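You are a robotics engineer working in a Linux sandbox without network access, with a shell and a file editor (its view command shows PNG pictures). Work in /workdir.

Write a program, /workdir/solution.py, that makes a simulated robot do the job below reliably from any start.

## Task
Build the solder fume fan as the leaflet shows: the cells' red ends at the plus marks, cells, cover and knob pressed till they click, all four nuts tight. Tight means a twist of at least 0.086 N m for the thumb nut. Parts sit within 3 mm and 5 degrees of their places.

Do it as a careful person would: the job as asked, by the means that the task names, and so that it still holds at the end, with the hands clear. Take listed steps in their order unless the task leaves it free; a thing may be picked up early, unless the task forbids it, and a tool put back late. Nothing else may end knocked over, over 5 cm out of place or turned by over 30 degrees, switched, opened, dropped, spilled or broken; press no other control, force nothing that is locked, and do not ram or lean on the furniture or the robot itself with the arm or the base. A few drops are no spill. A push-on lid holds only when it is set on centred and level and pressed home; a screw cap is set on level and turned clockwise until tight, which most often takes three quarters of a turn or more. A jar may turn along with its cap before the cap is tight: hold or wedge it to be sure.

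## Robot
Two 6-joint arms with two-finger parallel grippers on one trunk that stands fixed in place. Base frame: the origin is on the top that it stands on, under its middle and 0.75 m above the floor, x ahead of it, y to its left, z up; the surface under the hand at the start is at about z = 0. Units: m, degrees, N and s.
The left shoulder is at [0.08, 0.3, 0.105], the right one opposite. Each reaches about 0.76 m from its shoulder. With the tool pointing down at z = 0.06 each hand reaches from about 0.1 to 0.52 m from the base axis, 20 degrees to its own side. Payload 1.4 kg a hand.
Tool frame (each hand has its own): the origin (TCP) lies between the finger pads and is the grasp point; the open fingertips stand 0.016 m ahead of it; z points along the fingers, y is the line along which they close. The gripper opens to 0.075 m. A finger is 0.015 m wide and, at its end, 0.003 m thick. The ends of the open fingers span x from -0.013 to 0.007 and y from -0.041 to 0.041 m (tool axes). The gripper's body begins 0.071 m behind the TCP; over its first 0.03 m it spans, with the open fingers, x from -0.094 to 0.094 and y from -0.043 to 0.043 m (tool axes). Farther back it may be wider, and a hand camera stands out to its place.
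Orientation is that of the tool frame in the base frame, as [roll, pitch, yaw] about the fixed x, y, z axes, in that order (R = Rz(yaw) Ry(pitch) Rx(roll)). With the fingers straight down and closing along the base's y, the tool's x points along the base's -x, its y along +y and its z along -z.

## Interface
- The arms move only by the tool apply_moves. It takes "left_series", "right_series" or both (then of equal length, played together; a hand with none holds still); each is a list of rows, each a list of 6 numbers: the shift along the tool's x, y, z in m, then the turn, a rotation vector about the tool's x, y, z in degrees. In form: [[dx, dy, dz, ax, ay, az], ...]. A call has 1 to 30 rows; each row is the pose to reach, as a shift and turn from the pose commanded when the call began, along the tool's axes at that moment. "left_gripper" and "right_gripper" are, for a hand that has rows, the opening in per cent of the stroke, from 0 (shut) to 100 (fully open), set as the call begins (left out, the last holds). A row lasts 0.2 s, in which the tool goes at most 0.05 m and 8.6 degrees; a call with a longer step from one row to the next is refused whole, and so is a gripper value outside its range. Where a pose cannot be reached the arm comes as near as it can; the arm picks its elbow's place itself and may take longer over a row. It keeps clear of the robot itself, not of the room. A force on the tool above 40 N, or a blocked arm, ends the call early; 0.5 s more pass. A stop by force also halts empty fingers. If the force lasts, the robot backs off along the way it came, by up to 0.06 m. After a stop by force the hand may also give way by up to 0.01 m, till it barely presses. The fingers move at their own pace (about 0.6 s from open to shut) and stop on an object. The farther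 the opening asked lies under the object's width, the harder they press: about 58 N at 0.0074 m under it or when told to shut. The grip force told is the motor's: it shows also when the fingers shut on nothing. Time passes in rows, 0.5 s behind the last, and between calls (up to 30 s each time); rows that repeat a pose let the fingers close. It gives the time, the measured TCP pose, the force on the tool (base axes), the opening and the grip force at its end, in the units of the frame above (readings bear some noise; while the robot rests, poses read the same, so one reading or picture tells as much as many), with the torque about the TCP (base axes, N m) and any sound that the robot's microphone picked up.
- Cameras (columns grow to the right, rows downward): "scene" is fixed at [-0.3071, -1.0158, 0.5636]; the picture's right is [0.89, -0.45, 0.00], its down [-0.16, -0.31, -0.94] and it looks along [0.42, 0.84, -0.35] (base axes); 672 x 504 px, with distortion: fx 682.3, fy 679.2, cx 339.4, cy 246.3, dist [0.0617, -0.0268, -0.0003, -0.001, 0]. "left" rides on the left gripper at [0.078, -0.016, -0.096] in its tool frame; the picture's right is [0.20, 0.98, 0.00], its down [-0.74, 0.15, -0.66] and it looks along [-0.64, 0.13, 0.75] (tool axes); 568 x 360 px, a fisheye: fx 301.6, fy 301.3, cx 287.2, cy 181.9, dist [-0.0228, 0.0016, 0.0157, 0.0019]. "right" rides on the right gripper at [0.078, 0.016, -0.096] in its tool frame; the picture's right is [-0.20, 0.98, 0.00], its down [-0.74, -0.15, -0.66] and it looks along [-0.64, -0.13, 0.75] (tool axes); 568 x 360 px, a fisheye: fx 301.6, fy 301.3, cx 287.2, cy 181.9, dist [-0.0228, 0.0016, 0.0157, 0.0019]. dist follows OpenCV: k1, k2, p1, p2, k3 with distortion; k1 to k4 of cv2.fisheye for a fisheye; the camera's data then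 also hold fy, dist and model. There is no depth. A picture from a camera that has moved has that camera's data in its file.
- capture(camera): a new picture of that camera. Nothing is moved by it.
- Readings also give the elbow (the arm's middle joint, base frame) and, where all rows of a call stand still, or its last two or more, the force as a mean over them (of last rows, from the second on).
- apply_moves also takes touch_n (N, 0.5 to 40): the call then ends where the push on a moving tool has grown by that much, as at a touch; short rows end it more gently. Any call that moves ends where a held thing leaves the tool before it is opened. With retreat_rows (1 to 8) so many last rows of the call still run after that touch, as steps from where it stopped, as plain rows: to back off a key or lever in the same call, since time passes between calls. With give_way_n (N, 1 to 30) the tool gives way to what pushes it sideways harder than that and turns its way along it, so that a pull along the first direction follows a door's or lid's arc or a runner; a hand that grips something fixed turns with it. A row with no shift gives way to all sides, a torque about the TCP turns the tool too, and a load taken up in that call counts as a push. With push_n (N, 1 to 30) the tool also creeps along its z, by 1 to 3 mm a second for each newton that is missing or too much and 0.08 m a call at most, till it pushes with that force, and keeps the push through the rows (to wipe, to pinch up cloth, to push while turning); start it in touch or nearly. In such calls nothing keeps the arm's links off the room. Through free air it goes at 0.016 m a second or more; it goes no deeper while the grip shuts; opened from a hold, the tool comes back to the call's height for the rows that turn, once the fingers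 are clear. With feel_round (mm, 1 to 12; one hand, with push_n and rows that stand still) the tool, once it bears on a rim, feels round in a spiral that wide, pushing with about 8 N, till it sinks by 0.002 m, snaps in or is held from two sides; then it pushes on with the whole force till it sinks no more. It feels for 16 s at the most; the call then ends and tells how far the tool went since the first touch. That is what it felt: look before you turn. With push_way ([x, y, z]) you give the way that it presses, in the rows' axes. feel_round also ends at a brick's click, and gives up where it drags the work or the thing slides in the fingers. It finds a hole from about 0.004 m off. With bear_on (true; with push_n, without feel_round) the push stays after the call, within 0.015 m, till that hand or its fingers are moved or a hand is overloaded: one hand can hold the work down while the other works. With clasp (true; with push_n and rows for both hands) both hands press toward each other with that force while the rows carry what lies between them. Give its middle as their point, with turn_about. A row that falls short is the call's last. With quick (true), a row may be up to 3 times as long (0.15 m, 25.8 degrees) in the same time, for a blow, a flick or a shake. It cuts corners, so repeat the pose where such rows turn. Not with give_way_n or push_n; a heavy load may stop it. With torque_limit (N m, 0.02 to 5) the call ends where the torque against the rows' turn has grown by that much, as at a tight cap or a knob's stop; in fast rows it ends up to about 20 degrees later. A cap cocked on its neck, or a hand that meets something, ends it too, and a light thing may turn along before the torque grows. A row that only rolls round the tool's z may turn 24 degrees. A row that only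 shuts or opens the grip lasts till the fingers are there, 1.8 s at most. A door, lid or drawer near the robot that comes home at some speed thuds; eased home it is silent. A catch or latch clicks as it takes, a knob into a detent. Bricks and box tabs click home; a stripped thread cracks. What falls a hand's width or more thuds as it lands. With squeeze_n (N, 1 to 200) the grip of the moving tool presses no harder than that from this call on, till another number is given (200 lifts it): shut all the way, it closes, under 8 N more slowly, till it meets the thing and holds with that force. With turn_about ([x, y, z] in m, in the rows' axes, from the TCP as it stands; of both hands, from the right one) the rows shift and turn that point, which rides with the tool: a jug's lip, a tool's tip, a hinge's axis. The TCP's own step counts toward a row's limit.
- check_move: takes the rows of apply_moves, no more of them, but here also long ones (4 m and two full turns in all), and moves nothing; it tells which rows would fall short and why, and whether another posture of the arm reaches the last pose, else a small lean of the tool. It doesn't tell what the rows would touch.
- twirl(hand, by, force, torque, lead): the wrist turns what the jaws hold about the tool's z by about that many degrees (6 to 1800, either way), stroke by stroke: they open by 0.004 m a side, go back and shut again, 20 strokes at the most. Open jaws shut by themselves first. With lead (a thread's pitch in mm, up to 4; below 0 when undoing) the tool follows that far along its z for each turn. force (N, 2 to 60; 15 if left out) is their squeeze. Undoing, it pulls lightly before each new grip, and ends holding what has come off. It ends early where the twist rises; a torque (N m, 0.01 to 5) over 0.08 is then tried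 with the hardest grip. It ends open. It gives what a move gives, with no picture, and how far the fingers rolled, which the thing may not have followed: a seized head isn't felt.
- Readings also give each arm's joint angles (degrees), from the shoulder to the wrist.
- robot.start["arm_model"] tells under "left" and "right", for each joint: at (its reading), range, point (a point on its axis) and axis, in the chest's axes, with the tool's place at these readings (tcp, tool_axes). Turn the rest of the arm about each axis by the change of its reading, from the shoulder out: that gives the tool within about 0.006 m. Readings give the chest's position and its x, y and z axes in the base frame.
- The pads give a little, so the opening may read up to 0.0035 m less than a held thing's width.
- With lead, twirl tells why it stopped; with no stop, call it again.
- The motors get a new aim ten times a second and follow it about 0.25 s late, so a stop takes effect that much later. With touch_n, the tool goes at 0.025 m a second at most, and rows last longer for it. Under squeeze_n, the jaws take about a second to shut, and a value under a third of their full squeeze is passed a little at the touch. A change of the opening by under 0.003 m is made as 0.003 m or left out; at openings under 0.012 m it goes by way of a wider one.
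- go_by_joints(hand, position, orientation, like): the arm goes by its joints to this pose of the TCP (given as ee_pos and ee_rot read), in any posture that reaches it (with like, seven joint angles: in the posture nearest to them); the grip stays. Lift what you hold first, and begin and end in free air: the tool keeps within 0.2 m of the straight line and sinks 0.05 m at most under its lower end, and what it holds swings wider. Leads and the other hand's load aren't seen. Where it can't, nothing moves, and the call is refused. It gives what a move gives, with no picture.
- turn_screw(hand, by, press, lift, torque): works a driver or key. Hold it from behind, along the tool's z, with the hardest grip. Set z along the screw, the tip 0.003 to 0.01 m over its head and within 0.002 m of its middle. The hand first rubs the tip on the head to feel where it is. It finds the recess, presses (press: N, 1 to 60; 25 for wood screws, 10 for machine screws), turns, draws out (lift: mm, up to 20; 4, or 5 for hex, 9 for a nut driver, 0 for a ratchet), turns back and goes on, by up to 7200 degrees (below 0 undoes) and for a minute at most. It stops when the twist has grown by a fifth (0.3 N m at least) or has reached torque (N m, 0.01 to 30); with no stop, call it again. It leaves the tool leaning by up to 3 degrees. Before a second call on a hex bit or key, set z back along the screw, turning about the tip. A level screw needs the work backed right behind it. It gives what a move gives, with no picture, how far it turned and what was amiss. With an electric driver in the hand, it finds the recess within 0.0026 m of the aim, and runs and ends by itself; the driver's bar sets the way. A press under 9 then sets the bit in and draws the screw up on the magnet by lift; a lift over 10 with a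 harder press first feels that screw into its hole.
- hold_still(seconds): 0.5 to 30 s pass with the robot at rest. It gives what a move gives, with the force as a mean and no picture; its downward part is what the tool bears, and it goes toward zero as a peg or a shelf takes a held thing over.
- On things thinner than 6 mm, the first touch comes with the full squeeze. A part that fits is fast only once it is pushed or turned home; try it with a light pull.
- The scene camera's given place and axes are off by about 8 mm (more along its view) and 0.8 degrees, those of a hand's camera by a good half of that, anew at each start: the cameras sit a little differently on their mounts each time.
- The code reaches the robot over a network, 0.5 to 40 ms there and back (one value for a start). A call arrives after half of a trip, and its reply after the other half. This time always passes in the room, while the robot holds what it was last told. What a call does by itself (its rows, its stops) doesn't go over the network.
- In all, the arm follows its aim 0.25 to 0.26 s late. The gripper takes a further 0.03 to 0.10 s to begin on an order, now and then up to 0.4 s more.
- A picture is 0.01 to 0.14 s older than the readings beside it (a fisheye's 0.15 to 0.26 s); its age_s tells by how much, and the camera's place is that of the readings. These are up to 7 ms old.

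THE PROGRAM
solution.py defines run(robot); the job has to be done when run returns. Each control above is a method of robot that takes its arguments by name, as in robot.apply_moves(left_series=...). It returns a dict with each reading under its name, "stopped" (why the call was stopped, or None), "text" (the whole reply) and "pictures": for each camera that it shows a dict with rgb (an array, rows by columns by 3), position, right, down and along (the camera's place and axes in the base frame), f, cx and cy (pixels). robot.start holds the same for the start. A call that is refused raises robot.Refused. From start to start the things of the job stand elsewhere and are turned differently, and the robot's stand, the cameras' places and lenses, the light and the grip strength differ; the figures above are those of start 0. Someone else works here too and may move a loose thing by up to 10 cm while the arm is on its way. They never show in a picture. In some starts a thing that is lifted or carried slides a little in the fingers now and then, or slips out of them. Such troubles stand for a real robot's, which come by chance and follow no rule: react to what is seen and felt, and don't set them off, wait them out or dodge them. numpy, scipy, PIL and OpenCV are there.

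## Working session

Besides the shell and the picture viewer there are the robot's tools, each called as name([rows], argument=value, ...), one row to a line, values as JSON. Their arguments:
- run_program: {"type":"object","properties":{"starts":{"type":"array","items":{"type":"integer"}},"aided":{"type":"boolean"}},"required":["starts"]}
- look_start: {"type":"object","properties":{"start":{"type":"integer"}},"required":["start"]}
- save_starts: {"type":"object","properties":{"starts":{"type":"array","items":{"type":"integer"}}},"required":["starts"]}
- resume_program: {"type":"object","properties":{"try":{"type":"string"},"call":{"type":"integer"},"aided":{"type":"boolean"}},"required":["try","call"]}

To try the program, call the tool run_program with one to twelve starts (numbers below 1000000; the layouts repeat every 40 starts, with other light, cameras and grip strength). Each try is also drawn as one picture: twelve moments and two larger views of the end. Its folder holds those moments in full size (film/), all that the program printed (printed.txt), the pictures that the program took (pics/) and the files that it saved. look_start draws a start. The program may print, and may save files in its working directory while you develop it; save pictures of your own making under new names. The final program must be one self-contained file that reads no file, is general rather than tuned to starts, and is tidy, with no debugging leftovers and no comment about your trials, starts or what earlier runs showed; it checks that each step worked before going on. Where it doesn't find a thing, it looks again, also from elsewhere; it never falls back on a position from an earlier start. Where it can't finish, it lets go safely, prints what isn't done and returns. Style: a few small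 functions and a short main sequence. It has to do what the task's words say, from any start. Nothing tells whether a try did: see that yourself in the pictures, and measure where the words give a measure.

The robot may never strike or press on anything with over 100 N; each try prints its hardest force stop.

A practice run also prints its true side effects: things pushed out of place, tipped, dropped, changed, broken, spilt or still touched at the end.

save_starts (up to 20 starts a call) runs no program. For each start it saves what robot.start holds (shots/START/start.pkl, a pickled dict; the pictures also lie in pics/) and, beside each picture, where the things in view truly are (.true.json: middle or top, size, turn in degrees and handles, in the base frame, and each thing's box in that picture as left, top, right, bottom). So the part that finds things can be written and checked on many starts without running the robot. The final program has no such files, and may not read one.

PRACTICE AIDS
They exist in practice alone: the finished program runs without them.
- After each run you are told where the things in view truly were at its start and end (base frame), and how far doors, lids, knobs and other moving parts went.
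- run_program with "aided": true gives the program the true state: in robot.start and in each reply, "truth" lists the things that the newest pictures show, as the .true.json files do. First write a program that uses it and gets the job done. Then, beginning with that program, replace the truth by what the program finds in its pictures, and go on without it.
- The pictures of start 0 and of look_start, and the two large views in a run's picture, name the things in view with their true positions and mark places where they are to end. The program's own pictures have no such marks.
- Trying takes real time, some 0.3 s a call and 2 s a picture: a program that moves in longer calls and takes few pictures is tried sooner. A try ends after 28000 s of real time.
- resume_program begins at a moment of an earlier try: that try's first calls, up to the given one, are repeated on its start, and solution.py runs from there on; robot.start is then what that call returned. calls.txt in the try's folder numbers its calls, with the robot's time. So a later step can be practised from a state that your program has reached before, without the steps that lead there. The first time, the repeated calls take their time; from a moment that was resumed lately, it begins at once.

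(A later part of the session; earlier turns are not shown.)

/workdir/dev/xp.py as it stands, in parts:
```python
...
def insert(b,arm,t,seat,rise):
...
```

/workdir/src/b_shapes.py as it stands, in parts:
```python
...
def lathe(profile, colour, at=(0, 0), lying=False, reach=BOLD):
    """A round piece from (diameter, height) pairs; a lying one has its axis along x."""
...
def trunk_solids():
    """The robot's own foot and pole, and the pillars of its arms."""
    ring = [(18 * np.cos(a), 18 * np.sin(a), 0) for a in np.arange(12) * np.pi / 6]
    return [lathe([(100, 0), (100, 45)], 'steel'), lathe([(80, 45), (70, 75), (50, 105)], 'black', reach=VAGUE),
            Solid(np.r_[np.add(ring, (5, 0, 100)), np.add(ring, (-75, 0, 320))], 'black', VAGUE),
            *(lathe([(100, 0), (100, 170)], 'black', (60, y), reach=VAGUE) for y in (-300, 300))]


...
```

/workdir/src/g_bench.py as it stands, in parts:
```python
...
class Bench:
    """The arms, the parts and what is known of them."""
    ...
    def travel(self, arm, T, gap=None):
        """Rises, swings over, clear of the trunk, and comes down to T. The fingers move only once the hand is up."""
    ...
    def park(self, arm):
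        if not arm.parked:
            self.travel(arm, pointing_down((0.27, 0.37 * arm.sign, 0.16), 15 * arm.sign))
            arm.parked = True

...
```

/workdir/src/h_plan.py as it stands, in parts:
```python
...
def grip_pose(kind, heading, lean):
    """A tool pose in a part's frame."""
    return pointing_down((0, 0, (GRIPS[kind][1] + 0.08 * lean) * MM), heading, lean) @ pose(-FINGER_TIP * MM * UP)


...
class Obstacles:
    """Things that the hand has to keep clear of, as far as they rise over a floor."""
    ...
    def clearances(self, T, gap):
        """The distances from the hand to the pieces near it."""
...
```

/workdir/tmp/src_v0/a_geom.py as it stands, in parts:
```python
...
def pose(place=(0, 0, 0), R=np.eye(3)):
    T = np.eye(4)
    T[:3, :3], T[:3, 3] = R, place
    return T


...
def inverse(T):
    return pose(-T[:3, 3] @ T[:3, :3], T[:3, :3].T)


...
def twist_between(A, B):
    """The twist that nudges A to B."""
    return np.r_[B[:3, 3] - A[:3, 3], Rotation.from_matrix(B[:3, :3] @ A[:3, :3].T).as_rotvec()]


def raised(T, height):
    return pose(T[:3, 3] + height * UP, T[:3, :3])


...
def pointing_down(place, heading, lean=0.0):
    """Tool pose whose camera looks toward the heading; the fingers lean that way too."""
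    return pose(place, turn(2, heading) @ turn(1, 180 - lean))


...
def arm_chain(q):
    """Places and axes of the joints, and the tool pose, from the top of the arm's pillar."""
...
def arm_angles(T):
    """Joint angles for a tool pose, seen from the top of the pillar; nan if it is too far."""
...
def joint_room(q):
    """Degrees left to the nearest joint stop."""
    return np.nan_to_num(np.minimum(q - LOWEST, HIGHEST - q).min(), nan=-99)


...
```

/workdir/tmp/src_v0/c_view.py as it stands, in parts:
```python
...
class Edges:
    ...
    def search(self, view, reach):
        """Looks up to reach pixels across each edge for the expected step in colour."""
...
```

View /workdir/tmp/a.png

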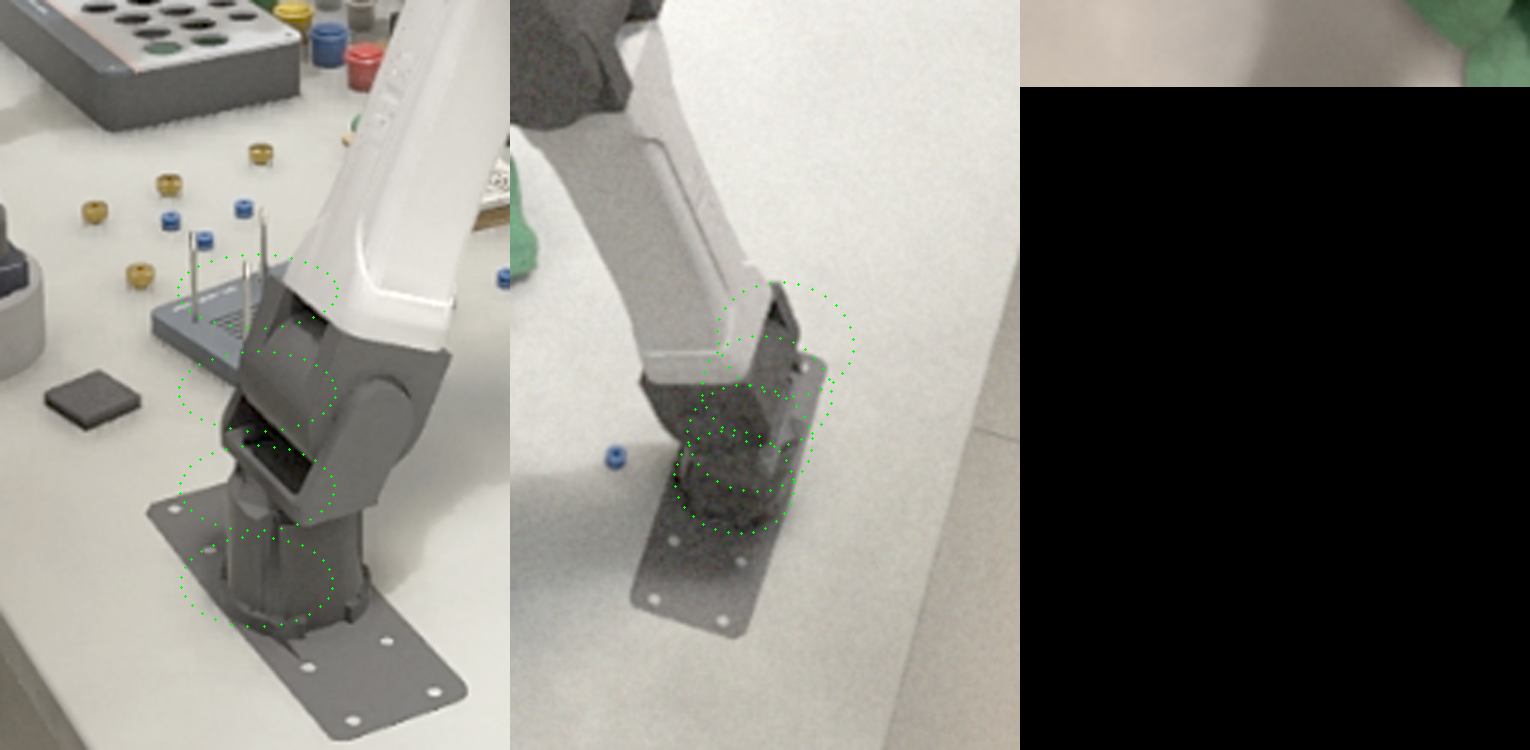

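```bash
cd /workdir && cat > solution.py <<'EOF'
import sys; sys.path.insert(0,'/workdir/dev')
from load import *
def run(robot):
    b=Bench(robot);out=[]
    for arm in b.arms: b.park(arm)
    for P in [(.127,-.289),(.072,-.003),(.117,-.23),(.07,-.046),(.1,0),(.1,0,.07)]:
      for arm in b.arms:
        for lean in (0,15,30,40):
          if len(P)==3 and lean: continue
          for h in range(0,360,20):
            T=pose((*P,0)[:3])@grip_pose('spacer',h,lean);q=arm_angles(inverse(arm.pillar)@T)
            if joint_room(q)<1.5: continue
            qs=[arm.aim+(q-arm.aim)*s for s in (.25,.5,.75,1)]
            Ts=[raised(arm_chain(x)[-1],z) for x,z in zip(qs,(.02,.03,.03,0))]
            S=inverse(arm_chain(arm.aim)[-1]);rows=[]
            for E in Ts:
                t=twist_between(np.eye(4),S@E);rows.append([*map(float,t[:3]),*map(float,np.degrees(t[3:]))])
            try: r=robot.check_move(**{arm.side+'_series':rows});txt=r['text']
            except robot.Refused as e: txt='REFUSED '+str(e)
            out.append((P,arm.side,lean,h,q,txt))
    pickle.dump(out,open('probe.pkl','wb'))
EOF
```

```text
(no output)
```

run_program(starts=[0])

```text
start 0: the program ran to its end; ended at 21 s after 394 calls; force stops 0; side effects: none; picture: runs/024_start0/film.png
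truly, at the start (base frame, m): fume fan base middle [0.19, -0.067, 0.037], turned -170.0 degrees; rubber spacer middle [0.224, 0.082, 0.005], turned 175.0 degrees; rubber spacer middle [0.174, 0.088, 0.005], turned 149.0 degrees; rubber spacer middle [0.181, 0.051, 0.005], turned 111.0 degrees; rubber spacer middle [0.32, -0.083, 0.005], turned 92.0 degrees; square fan middle [0.465, 0.112, 0.013], turned -55.0 degrees; filter frame middle [0.471, -0.158, 0.006], turned -156.0 degrees; carbon filter middle [0.042, -0.099, 0.005], turned -76.0 degrees; fan guard middle [0.368, 0.022, 0.016], turned -92.0 degrees; round cell middle [0.352, 0.121, 0.014], turned -92.0 degrees; round cell middle [0.39, 0.12, 0.014], turned 88.0 degrees; thumb nut middle [0.135, 0.119, 0.006], turned 124.0 degrees; thumb nut middle [0.123, 0.021, 0.006], turned -149.0 degrees; thumb nut middle [0.195, 0.136, 0.006], turned -33.0 degrees; thumb nut middle [0.273, 0.154, 0.006], turned 137.0 degrees; cell cover middle [0.34, -0.17, 0.012], turned -139.0 degrees
truly, at the end (base frame, m): fume fan base middle [0.19, -0.067, 0.037], turned -170.0 degrees; rubber spacer middle [0.224, 0.082, 0.005], turned 175.0 degrees; rubber spacer middle [0.174, 0.088, 0.005], turned 149.0 degrees; rubber spacer middle [0.181, 0.051, 0.005], turned 111.0 degrees; rubber spacer middle [0.32, -0.083, 0.005], turned 92.0 degrees; square fan middle [0.465, 0.112, 0.013], turned -55.0 degrees; filter frame middle [0.471, -0.158, 0.006], turned -156.0 degrees; carbon filter middle [0.042, -0.099, 0.005], turned -76.0 degrees; fan guard middle [0.368, 0.022, 0.016], turned -92.0 degrees; round cell middle [0.352, 0.121, 0.014], turned -92.0 degrees; round cell middle [0.39, 0.12, 0.014], turned 88.0 degrees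; thumb nut middle [0.135, 0.119, 0.006], turned 124.0 degrees; thumb nut middle [0.123, 0.021, 0.006], turned -149.0 degrees; thumb nut middle [0.195, 0.136, 0.006], turned -33.0 degrees; thumb nut middle [0.273, 0.154, 0.006], turned 137.0 degrees; cell cover middle [0.34, -0.17, 0.012], turned -139.0 degrees
```

```bash
cd /workdir/dev && cat > t_probe.py <<'EOF'
from load import *
import re,collections
L=pickle.load(open('/workdir/runs/024_start0/probe.pkl','rb'))
C=collections.Counter()
ex={}
for P,side,lean,h,q,txt in L:
    k=re.sub(r'-?\d+\.?\d*','N',txt)[:150];C[k]+=1;ex[k]=txt
for k,n in C.most_common(8): print(n,ex[k][:520].replace('\n',' | '))
EOF
python3 t_probe.py
```

```text
126 right hand would fall short: row 4 (row 4: the arm would meet the robot's body; short by 0.007 m and 2.0 degrees; no clear posture reaches the last pose from here; it does with the tool turned by [-6.0, 14.0, 0.0] degrees about the base axes)
108 left hand would fall short: row 4 (row 4: the arm would meet the robot's body; short by 0.011 m and 3.0 degrees; no clear posture reaches the last pose from here; it does with the tool turned by [11.0, 10.0, 0.0] degrees about the base axes)
62 every row is in reach
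36 right hand would fall short: row 3, 4 (row 3: the arm would meet the robot's body; short by 0.022 m and 11.0 degrees; no clear posture reaches the last pose from here)
13 left hand would fall short: row 4 (row 4: the arm would meet the other arm; short by 0.071 m and 6.0 degrees; no clear posture reaches the last pose from here)
11 left hand would fall short: row 4 (row 4: joint 6 at its end (1 is at the shoulder); short by 0.054 m and 107.0 degrees; no clear posture reaches the last pose from here; it does with the tool turned by [-6.0, 14.0, 0.0] degrees about the base axes)
11 right hand would fall short: row 4 (row 4: joint 6 at its end (1 is at the shoulder); short by 0.054 m and 107.0 degrees; no clear posture reaches the last pose from here; it does with the tool turned by [-14.0, 6.0, 0.0] degrees about the base axes)
7 left hand would fall short: row 4 (row 4: joint 6 at its end (1 is at the shoulder); short by 0.06 m and 127.0 degrees; another posture of the arm reaches the last pose)
```

```bash
cd /workdir/dev && cat > t_probe.py <<'EOF'
from load import *
import re,collections
L=pickle.load(open('/workdir/runs/024_start0/probe.pkl','rb'))
b=Bench(FakeRobot);b.trunk.put(None,pose(),np.zeros(6));O=Obstacles([b.trunk])
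rows=collections.defaultdict(list)
for P,side,lean,h,q,txt in L:
    T=pose((*P,0)[:3])@grip_pose('spacer',h,lean);c=O.clearances(T,.075).min()*1e3+4
    if 'every row' in txt: s='OK'
    else:
        why='b' if "robot's body" in txt else 'o' if 'other arm' in txt else 'j' if 'joint' in txt else 's' if 'itself' in txt else '?'
        s=why+'%d'%(1e3*float(re.search(r'short by ([\d.]+) m',txt).group(1)))+('*' if not txt.split('short: ')[1].startswith('row 4') else '')
        if why in '?s': ex=txt
    rows[(P,side[0],lean)].append('%d:%s(%d)'%(h,s,min(c,99)))
for k,v in rows.items(): print(k,' '.join(v))
print(ex)
EOF
python3 t_probe.py
```

```text
((0.127, -0.289), 'l', 30) 260:o76(-49) 280:o68(-44) 300:o70(-49)
((0.127, -0.289), 'l', 40) 240:o50(-36) 260:o63(-48) 280:o65(-44) 300:o69(-48) 320:o85(-43)
((0.127, -0.289), 'r', 0) 0:b81(-44) 20:b11*(-45) 40:b4*(-48) 60:b76(-25) 80:b4*(-35) 100:b17*(-44) 120:b27*(-45) 140:b32*(-46) 160:j17*(-45) 220:j14*(-44) 240:b37*(-47) 260:b28*(-49) 280:b14*(-46) 300:b84(-34) 320:b56(-27) 340:b49(-47)
((0.127, -0.289), 'r', 15) 0:b11*(-37) 20:b23*(-40) 40:b90(-37) 60:b9*(-38) 80:b19*(-48) 100:b25*(-45) 120:b23*(-49) 260:b28*(-49) 280:b23*(-46) 300:b14*(-49) 320:b89(-37) 340:b68(-38)
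((0.127, -0.289), 'r', 30) 0:b87(-43) 20:b19*(-43) 40:b21*(-43) 60:j5*(-45) 320:j7*(-44) 340:b14*(-43)
((0.072, -0.003), 'l', 0) 0:b40(-15) 20:OK(-13) 160:j61(-19) 180:j67(-19) 200:b73(-22) 220:b65(-24) 240:b42(-24) 260:b36(-24) 280:b34(-25) 300:b28(-13) 320:b8(-13) 340:b37(-13)
((0.072, -0.003), 'l', 15) 0:b77(-23) 20:b6(-19) 160:j61(-11) 180:j67(-11) 200:b35(-16) 220:b43(-23) 240:b37(-28) 260:b33(-25) 280:b35(-24) 300:b34(-22) 320:b22(-8) 340:b61(-20)
((0.072, -0.003), 'l', 30) 0:b102(-13) 180:j66(13) 200:OK(1) 220:b18(-9) 240:b29(-18) 260:b31(-20) 280:b38(-26) 300:b41(-23) 320:b34(-26) 340:b81(-19)
((0.072, -0.003), 'l', 40) 0:b115(-26) 180:j62(20) 200:OK(8) 220:b9(0) 240:b25(-13) 260:b29(-19) 280:b37(-25) 300:b45(-22) 320:b44(-27) 340:b102(-24)
((0.072, -0.003), 'r', 0) 0:b42(-15) 20:b34(-13) 40:b14(-9) 60:b30(-16) 80:b35(-25) 100:b35(-24) 120:b41(-24) 140:b65(-24) 160:b72(-19) 180:j66(-19) 200:j60(-22) 340:OK(-13)
((0.072, -0.003), 'r', 15) 0:b74(-23) 20:b40(-19) 40:b26(-10) 60:b34(-27) 80:b34(-25) 100:b32(-25) 120:b36(-26) 140:b43(-23) 160:b33(-11) 180:j65(-11) 200:j60(-16) 340:OK(-20)
((0.072, -0.003), 'r', 30) 0:b100(-13) 20:b66(-18) 40:b37(-28) 60:b40(-22) 80:b35(-24) 100:b30(-20) 120:b27(-15) 140:b13(-9) 160:OK(4) 180:j64(13)
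((0.072, -0.003), 'r', 40) 0:b113(-26) 20:b95(-22) 40:b47(-25) 60:b44(-24) 80:b36(-22) 100:b28(-19) 120:b22(-10) 140:b3(2) 160:OK(10) 180:j62(20)
((0.117, -0.23), 'l', 15) 260:o69(-45) 280:o58(-44) 300:j12*(-30)
((0.117, -0.23), 'l', 30) 220:o19(-3) 240:b35(-2) 260:b44(-19) 280:b46(-38) 300:b53(-30) 320:b53(-25) 340:o63(-29)
((0.117, -0.23), 'l', 40) 200:j28*(-2) 220:b10(4) 240:b28(8) 260:b38(0) 280:b43(-19) 300:b54(-28) 320:b59(-25) 340:o71(-29)
((0.117, -0.23), 'r', 0) 0:b31(-14) 20:b7(-38) 40:b76(-41) 60:b81(-41) 80:b77(-40) 100:b61(-16) 120:b62(-19) 140:b77(-25) 160:b87(-30) 180:b6*(-45) 280:b12*(-45) 300:b8*(-31) 320:b85(-24) 340:b66(-19)
((0.117, -0.23), 'r', 15) 0:b63(-20) 20:b42(-37) 40:b4*(-44) 60:b17*(-46) 80:b7*(-40) 100:b67(-20) 120:b83(-30) 140:b87(-25) 160:b83(-30) 300:b78(-30) 320:b86(-24) 340:b81(-29)
((0.117, -0.23), 'r', 30) 0:b82(-38) 20:b71(-33) 40:b5*(-44) 60:b30*(-42) 80:b7*(-33) 100:b91(-39) 120:b6*(-30) 340:b8*(-29)
((0.117, -0.23), 'r', 40) 0:b19*(-44) 20:b14*(-47) 40:b82(-44) 60:b12*(-42) 80:j6*(-49) 100:b22*(-47)
((0.07, -0.046), 'l', 0) 0:OK(-13) 20:b10(-1) 160:j68(-20) 180:j77(-24) 200:b71(-24) 220:b42(-18) 240:b33(-15) 260:b32(-9) 280:b9(-2) 300:b9(-13) 320:b37(-14) 340:b40(-15)
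((0.07, -0.046), 'l', 15) 0:b4(-16) 20:b20(-11) 160:j69(-6) 180:j75(-18) 200:b42(-21) 220:b32(-16) 240:b31(-15) 260:b35(-20) 280:b27(-5) 300:OK(-25) 320:b56(-27) 340:b79(-29)
((0.07, -0.046), 'l', 30) 0:b15(-14) 180:j73(1) 200:b17(-11) 220:b25(-10) 240:b30(-13) 260:b37(-20) 280:b39(-25) 300:b24(-15) 320:b77(-20) 340:b107(-24)
((0.07, -0.046), 'l', 40) 0:b86(-27) 180:j71(9) 200:b7(1) 220:b20(-7) 240:b27(-10) 260:b37(-22) 280:b44(-25) 300:b38(-23) 320:b88(-22) 340:b127(-29)
((0.07, -0.046), 'r', 0) 0:b21(-13) 20:b8(-1) 40:b19(-11) 60:b22(-15) 80:b25(-22) 100:b35(-24) 120:b52(-24) 140:b63(-21) 160:b46(-20) 180:j58(-24) 200:j52(-24) 340:b31(-15)
((0.07, -0.046), 'r', 15) 0:b24(-16) 20:b18(-11) 40:b25(-19) 60:b22(-14) 80:b22(-18) 100:b29(-24) 120:b34(-16) 140:b6(-5) 160:b7(-6) 180:j59(-18) 200:j52(-21) 340:b63(-29)
((0.07, -0.046), 'r', 30) 0:b81(-14) 20:b28(-28) 40:b30(-19) 60:b22(-11) 80:b19(-11) 100:b14(-8) 120:OK(4) 140:OK(9) 160:OK(7) 180:j56(1)
((0.07, -0.046), 'r', 40) 0:b98(-27) 20:b35(-27) 40:b33(-18) 60:b21(-9) 80:b36(-5) 100:b35(3) 120:OK(9) 140:OK(14) 160:OK(16) 180:j55(9)
((0.1, 0), 'l', 0) 0:b11(-15) 20:OK(-14) 40:OK(0) 160:j56(-25) 180:j63(-24) 200:b50(-26) 220:b46(-24) 240:b19(-12) 260:b9(-1) 280:b8(0) 300:OK(6) 320:OK(0) 340:b10(-16)
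((0.1, 0), 'l', 15) 0:b51(-20) 20:OK(-27) 180:j62(3) 200:b14(-7) 220:b20(-17) 240:b14(-7) 260:b6(0) 280:b9(-1) 300:b9(-3) 320:OK(-4) 340:b34(-27)
((0.1, 0), 'l', 30) 0:b78(-20) 20:OK(-21) 180:j60(23) 200:OK(8) 220:OK(4) 240:OK(0) 260:b4(3) 280:b10(-3) 300:b16(-13) 320:b10(-7) 340:b60(-22)
((0.1, 0), 'l', 40) 0:b96(-16) 200:OK(16) 220:OK(9) 240:OK(9) 260:OK(5) 280:b10(-3) 300:b22(-14) 320:b19(-20) 340:b77(-20)
((0.1, 0), 'r', 0) 0:b12(-15) 20:b9(-14) 40:OK(0) 60:OK(6) 80:b8(0) 100:b9(-1) 120:b17(-12) 140:b45(-24) 160:b50(-25) 180:j63(-24) 200:j56(-26) 320:OK(0) 340:OK(-16)
((0.1, 0), 'r', 15) 0:b51(-20) 20:b31(-27) 40:OK(-3) 60:b8(-3) 80:b9(-1) 100:b6(0) 120:b11(-7) 140:b20(-17) 160:b12(-7) 180:j63(3) 340:OK(-27)
((0.1, 0), 'r', 30) 0:b77(-20) 20:b58(-21) 40:b9(-7) 60:b16(-13) 80:b10(-3) 100:OK(3) 120:OK(1) 140:OK(4) 160:OK(10) 180:j61(23) 340:OK(-22)
((0.1, 0), 'r', 40) 0:b94(-16) 20:b74(-22) 40:b19(-20) 60:b22(-12) 80:b10(-3) 100:OK(5) 120:OK(9) 140:OK(10) 160:OK(17)
((0.1, 0, 0.07), 'l', 0) 0:OK(3) 20:OK(-1) 40:OK(19) 160:j54(-8) 180:j60(1) 200:b8(-7) 220:b11(-10) 240:OK(10) 260:OK(20) 280:OK(20) 300:OK(21) 320:OK(19) 340:OK(0)
((0.1, 0, 0.07), 'r', 0) 0:OK(3) 20:OK(-1) 40:OK(19) 60:OK(21) 80:OK(20) 100:OK(20) 120:OK(9) 140:b12(-9) 160:b7(-8) 180:j60(1) 200:j54(-7) 320:OK(19) 340:OK(0)Traceback (most recent call last):
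  File "/workdir/dev/t_probe.py", line 15, in <module>
    print(ex)
          ^^
NameError: name 'ex' is not defined. Did you mean: 'hex'?
```

```bash
cd /workdir && cat > solution.py <<'EOF'
import sys; sys.path.insert(0,'/workdir/dev')
from load import *
def run(robot):
    b=Bench(robot);out=[]
    for arm in b.arms: b.travel(arm,pointing_down((.27,.3*arm.sign,.12),0),gap=.024)
    def probe(P,arm,leans,hs):
        for lean in leans:
          for h in hs:
            T=pose((*P,0))@grip_pose('spacer',h,lean);q=arm_angles(inverse(arm.pillar)@T)
            if joint_room(q)<1.5: continue
            d=np.array([*P,0])-((.06,-.3,0) if P[1]<-.15 else 0);d/=np.linalg.norm(d)
            A=pose(T[:3,3]+.09*d+.04*UP,T[:3,:3]);qa=np.clip(arm_angles(inverse(arm.pillar)@A),LOWEST+2,HIGHEST-2)
            if np.isnan(qa).any(): qa=q
            Ts=[arm_chain(arm.aim+(qa-arm.aim)*s)[-1] for s in (.33,.66,1)]+[arm_chain(q)[-1]]
            S=inverse(arm_chain(arm.aim)[-1]);rows=[]
            for E in Ts:
                t=twist_between(np.eye(4),S@E);rows.append([*map(float,t[:3]),*map(float,np.degrees(t[3:]))])
            try: r=robot.check_move(**{arm.side+'_series':rows});txt=r['text']
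            except robot.Refused as e: txt='REFUSED '+str(e)
            out.append((P,arm.side,lean,h,q,txt))
    L,R=b.arms
    for P in [(.127,-.289),(.134,-.321),(.117,-.23),(.145,-.269),(.16,-.3)]: probe(P,R,(-20,-10,0,10),range(0,360,15))
    for P in [(.072,-.003)]: probe(P,R,(0,15,30),range(0,360,15))
    b.travel(R,pointing_down((.12,-.55,.16),-80))
    for P in [(.127,-.289),(.134,-.321)]: probe(P,L,(20,30,40),range(200,340,15))
    pickle.dump(out,open('probe.pkl','wb'))
EOF
sed -i 's/024_start0/025_start0/; s/clearances(T,.075)/clearances(T,.024)/; s/^print(ex)//' dev/t_probe.py; python3 - <<'EOF'
def sub(path, old, new):
    s=open(path).read(); assert s.count(old)==1,(path,old,s.count(old)); open(path,'w').write(s.replace(old,new))
sub('/workdir/src/b_shapes.py',"lathe([(100, 0), (100, 170)], 'black', (60, y)","lathe([(66, 0), (66, 170)], 'black', (60, y)")
EOF
```

```text
(no output)
```

run_program(starts=[0])

```text
start 0: the program ran to its end; ended at 28 s after 463 calls; force stops 0; side effects: none; picture: runs/025_start0/film.png
truly, at the start (base frame, m): fume fan base middle [0.19, -0.067, 0.037], turned -170.0 degrees; rubber spacer middle [0.224, 0.082, 0.005], turned 175.0 degrees; rubber spacer middle [0.174, 0.088, 0.005], turned 149.0 degrees; rubber spacer middle [0.181, 0.051, 0.005], turned 111.0 degrees; rubber spacer middle [0.32, -0.083, 0.005], turned 92.0 degrees; square fan middle [0.465, 0.112, 0.013], turned -55.0 degrees; filter frame middle [0.471, -0.158, 0.006], turned -156.0 degrees; carbon filter middle [0.042, -0.099, 0.005], turned -76.0 degrees; fan guard middle [0.368, 0.022, 0.016], turned -92.0 degrees; round cell middle [0.352, 0.121, 0.014], turned -92.0 degrees; round cell middle [0.39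, 0.12, 0.014], turned 88.0 degrees; thumb nut middle [0.135, 0.119, 0.006], turned 124.0 degrees; thumb nut middle [0.123, 0.021, 0.006], turned -149.0 degrees; thumb nut middle [0.195, 0.136, 0.006], turned -33.0 degrees; thumb nut middle [0.273, 0.154, 0.006], turned 137.0 degrees; cell cover middle [0.34, -0.17, 0.012], turned -139.0 degrees
truly, at the end (base frame, m): fume fan base middle [0.19, -0.067, 0.037], turned -170.0 degrees; rubber spacer middle [0.224, 0.082, 0.005], turned 175.0 degrees; rubber spacer middle [0.174, 0.088, 0.005], turned 149.0 degrees; rubber spacer middle [0.181, 0.051, 0.005], turned 111.0 degrees; rubber spacer middle [0.32, -0.083, 0.005], turned 92.0 degrees; square fan middle [0.465, 0.112, 0.013], turned -55.0 degrees; filter frame middle [0.471, -0.158, 0.006], turned -156.0 degrees; carbon filter middle [0.042, -0.099, 0.005], turned -76.0 degrees; fan guard middle [0.368, 0.022, 0.016], turned -92.0 degrees; round cell middle [0.352, 0.121, 0.014], turned -92.0 degrees; round cell middle [0.39, 0.12, 0.014], turned 88.0 degrees; thumb nut middle [0.135, 0.119, 0.006], turned 124.0 degrees; thumb nut middle [0.123, 0.021, 0.006], turned -149.0 degrees; thumb nut middle [0.195, 0.136, 0.006], turned -33.0 degrees; thumb nut middle [0.273, 0.154, 0.006], turned 137.0 degrees; cell cover middle [0.34, -0.17, 0.012], turned -139.0 degrees
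```

```bash
cd /workdir/dev && python3 t_probe.py
```

```text
((0.127, -0.289), 'r', -20) 0:b41(-25) 15:b52(-24) 30:b54(-28) 45:b54(-28) 60:b45(-15) 75:b29(-5) 90:b25(-1) 105:b38(-4) 120:b57(-13) 135:b76(-21) 150:b6*(-31) 165:b19*(-31) 210:b15*(-30) 225:b6*(-31) 240:b81(-24) 255:b57(-15) 270:b44(-7) 285:b34(0) 300:b16(-4) 315:OK(-12) 330:OK(-24) 345:b20(-28)
((0.127, -0.289), 'r', -10) 0:b55(-20) 15:b72(-21) 30:b73(-21) 45:b68(-27) 60:b45(-15) 75:b29(-4) 90:b34(-2) 105:b42(-9) 120:b53(-13) 135:b77(-21) 150:b4*(-31) 165:b8*(-31) 225:b4*(-30) 240:b81(-23) 255:b59(-15) 270:b47(-10) 285:b43(-4) 300:b31(-1) 315:b21(-12) 330:b7(-24) 345:b30(-25)
((0.127, -0.289), 'r', 0) 0:b72(-27) 15:b95(-27) 30:b93(-30) 45:b78(-26) 60:b36(-8) 75:b40(-3) 90:b38(-9) 105:b46(-9) 120:b54(-13) 135:b73(-21) 150:b84(-31) 225:b83(-32) 240:b78(-24) 255:b59(-15) 270:b45(-10) 285:b48(-9) 300:b43(-5) 315:b36(-4) 330:b27(-21) 345:b39(-31)
((0.127, -0.289), 'r', 10) 0:b92(-23) 15:b17*(-25) 30:b12*(-29) 45:b81(-14) 60:b48(-12) 75:b48(-14) 90:b42(-10) 105:b49(-9) 120:b54(-13) 255:b54(-14) 270:b44(-10) 285:b49(-9) 300:b51(-13) 315:b48(-14) 330:b43(-11) 345:b58(-26)
((0.134, -0.321), 'r', -20) 0:b45(-18) 15:b45(-24) 30:b41(-12) 45:b27(-1) 60:b9(6) 75:b20(6) 90:b28(-2) 105:b56(-10) 120:b95(-23) 135:b10*(-29) 150:b14*(-28) 195:b10*(-31) 210:b80(-21) 225:b62(-9) 240:b46(-2) 255:b34(7) 270:b10(5) 285:OK(-2) 300:OK(-14) 315:OK(-23) 330:b24(-16) 345:b40(-15)
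((0.134, -0.321), 'r', -10) 0:b66(-27) 15:b61(-27) 30:b47(-13) 45:b15(0) 60:b21(6) 75:b26(0) 90:b33(-3) 105:b56(-10) 120:b91(-23) 135:b3*(-31) 195:b93(-29) 210:b80(-21) 225:b50(-10) 240:b45(-2) 255:b40(1) 270:b25(7) 285:b12(-2) 300:OK(-14) 315:b11(-27) 330:b39(-25) 345:b61(-29)
((0.134, -0.321), 'r', 0) 0:b85(-20) 15:b76(-27) 30:b41(-11) 45:b29(5) 60:b29(0) 75:b31(0) 90:b37(-3) 105:b57(-11) 120:b75(-23) 210:b69(-21) 225:b50(-10) 240:b43(-2) 255:b43(0) 270:b34(0) 285:b28(3) 300:b18(-13) 315:b15(-30) 330:b57(-20) 345:b84(-17)
((0.134, -0.321), 'r', 10) 0:b7*(-30) 15:b88(-22) 30:b49(-3) 45:b38(-6) 60:b34(-2) 75:b34(0) 90:b37(-3) 105:b49(-11) 225:b47(-9) 240:b42(-2) 255:b43(0) 270:b40(-3) 285:b40(-6) 300:b34(-5) 315:b36(-24) 330:b76(-30) 345:b7*(-30)
((0.117, -0.23), 'r', -20) 0:OK(1) 15:OK(-9) 30:OK(-7) 45:b20(-2) 60:b33(-2) 75:b32(-9) 90:b29(-7) 105:b24(4) 120:b29(16) 135:b37(17) 150:b54(11) 165:b68(5) 180:b72(-7) 195:j20*(-23) 255:b5*(-31) 270:b85(-19) 285:b48(-4) 300:b30(7) 315:b17(10) 330:OK(16) 345:OK(14)
((0.117, -0.23), 'r', -10) 0:OK(1) 15:OK(-15) 30:b12(-26) 45:b41(-21) 60:b55(-21) 75:b52(-28) 90:b40(-11) 105:b24(4) 120:b27(16) 135:b36(13) 150:b48(10) 165:b56(5) 180:b58(-7) 195:j21*(-23) 210:b64(-30) 255:b82(-30) 270:b76(-19) 285:b47(-4) 300:b30(7) 315:b22(11) 330:b16(11) 345:OK(14)
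((0.117, -0.23), 'r', 0) 0:b7(2) 15:OK(-14) 30:b28(-27) 45:b63(-25) 60:b76(-24) 75:b71(-30) 90:b44(-11) 105:b24(5) 120:b27(11) 135:b33(10) 150:b42(11) 165:b45(5) 180:b54(-6) 270:b61(-19) 285:b45(-4) 300:b28(7) 315:b23(10) 330:b23(11) 345:b18(10)
((0.117, -0.23), 'r', 10) 0:b22(6) 15:b15(-14) 30:b47(-30) 45:b86(-27) 60:b96(-27) 75:b87(-30) 90:b46(-10) 105:b24(6) 120:b26(8) 135:b30(10) 150:b34(11) 165:b35(5) 300:b27(7) 315:b26(12) 330:b26(11) 345:b28(6)
((0.145, -0.269), 'r', -20) 0:b6(-6) 15:b25(-1) 30:b32(-2) 45:b31(-9) 60:b31(-6) 75:b20(5) 90:OK(16) 105:b11(14) 120:b33(10) 135:b59(4) 150:b63(-7) 165:b99(-24) 180:b11*(-29) 225:b3*(-31) 240:b84(-18) 255:b50(-3) 270:b26(7) 285:b18(12) 300:OK(16) 315:OK(13) 330:OK(1) 345:OK(-9)
((0.145, -0.269), 'r', -10) 0:b19(-25) 15:b45(-20) 30:b55(-21) 45:b54(-27) 60:b42(-9) 75:b11(5) 90:OK(15) 105:b11(13) 120:b25(10) 135:b31(4) 150:b65(-7) 165:b83(-24) 180:b88(-29) 225:b83(-31) 240:b77(-18) 255:b48(-3) 270:b26(7) 285:b23(12) 300:b16(13) 315:OK(13) 330:OK(1) 345:OK(-16)
((0.145, -0.269), 'r', 0) 0:b32(-27) 15:b63(-25) 30:b78(-24) 45:b71(-29) 60:b45(-9) 75:b9(6) 90:b12(12) 105:b17(12) 120:b22(11) 135:b33(4) 150:b60(-7) 240:b61(-18) 255:b47(-3) 270:b25(7) 285:b25(12) 300:b23(11) 315:b18(13) 330:b7(1) 345:b6(-15)
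((0.145, -0.269), 'r', 10) 0:b51(-29) 15:b84(-27) 30:b96(-28) 45:b87(-29) 60:b50(-9) 75:b22(6) 90:b19(7) 105:b22(12) 120:b23(11) 135:b31(4) 270:b23(7) 285:b23(12) 300:b26(11) 315:b27(5) 330:b22(5) 345:b16(-15)
((0.16, -0.3), 'r', -20) 0:b20(6) 15:b25(4) 30:b24(-1) 45:b21(5) 60:b3(18) 75:OK(27) 90:OK(22) 105:b10(15) 120:b40(9) 135:b68(-6) 150:b93(-26) 165:b4*(-28) 195:b89(-29) 210:b88(-26) 225:b57(-6) 240:b38(9) 255:b19(17) 270:OK(19) 285:OK(24) 300:OK(18) 315:OK(4) 330:OK(0) 345:b3(4)
((0.16, -0.3), 'r', -10) 0:b42(-11) 15:b45(-14) 30:b42(-15) 45:b27(2) 60:OK(18) 75:OK(21) 90:OK(19) 105:b11(16) 120:b32(9) 135:b66(-6) 150:b77(-26) 210:b71(-26) 225:b55(-6) 240:b33(9) 255:b19(17) 270:b9(18) 285:OK(19) 300:OK(18) 315:OK(2) 330:OK(-15) 345:b19(-15)
((0.16, -0.3), 'r', 0) 0:b61(-28) 15:b64(-28) 30:b57(-17) 45:b22(2) 60:OK(18) 75:b3(15) 90:b3(18) 105:b14(18) 120:b32(9) 135:b52(-6) 225:b50(-6) 240:b32(9) 255:b19(15) 270:b12(18) 285:b11(18) 300:OK(16) 315:OK(2) 330:b3(-17) 345:b36(-31)
((0.16, -0.3), 'r', 10) 0:b83(-22) 15:b83(-23) 30:b70(-17) 45:b33(3) 60:b11(11) 75:b9(15) 90:b6(19) 105:b16(19) 120:b28(9) 240:b27(9) 255:b17(17) 270:b12(20) 285:b17(17) 300:b15(11) 315:b9(3) 330:b16(-17) 345:b54(-23)
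((0.072, -0.003), 'r', 0) 0:b37(-15) 15:b35(-13) 30:b11(-13) 45:b5(-6) 60:b8(0) 75:b9(-3) 90:b6(-4) 105:b14(-7) 120:b22(-15) 135:b39(-24) 150:b57(-24) 165:b57(-24) 180:b56(-23) 195:j54*(-24) 210:j51*(-24) 330:OK(-13) 345:OK(-13)
((0.072, -0.003), 'r', 15) 0:b73(-23) 15:b70(-21) 30:b9(-12) 45:b12(-9) 60:b14(-11) 75:b11(-6) 90:b6(-3) 105:b11(-5) 120:b14(-10) 135:b26(-18) 150:b29(-22) 165:b29(-19) 180:b23(-16) 195:j54*(-18) 345:OK(-22)
((0.072, -0.003), 'r', 30) 0:b11*(-13) 15:b101(-20) 30:b20(-22) 45:b22(-24) 60:b18(-14) 75:b10(-5) 90:b4(0) 105:b8(0) 120:b10(-2) 135:b5(-6) 150:OK(-3) 165:OK(0) 180:OK(4) 345:b60(-19)
((0.127, -0.289), 'l', 30) 260:o40*(-12) 275:o35*(-9) 290:o29*(-10) 305:o31*(-15)
((0.127, -0.289), 'l', 40) 230:o12*(-9) 245:o23(-12) 260:o27(-11) 275:o32(-9) 290:o30(-10) 305:b41(-15) 320:o60(-25)
((0.134, -0.321), 'l', 40) 245:o37*(-1) 260:o37*(0) 275:o33*(-5) 290:o41*(-14) 305:b65*(-27)
```

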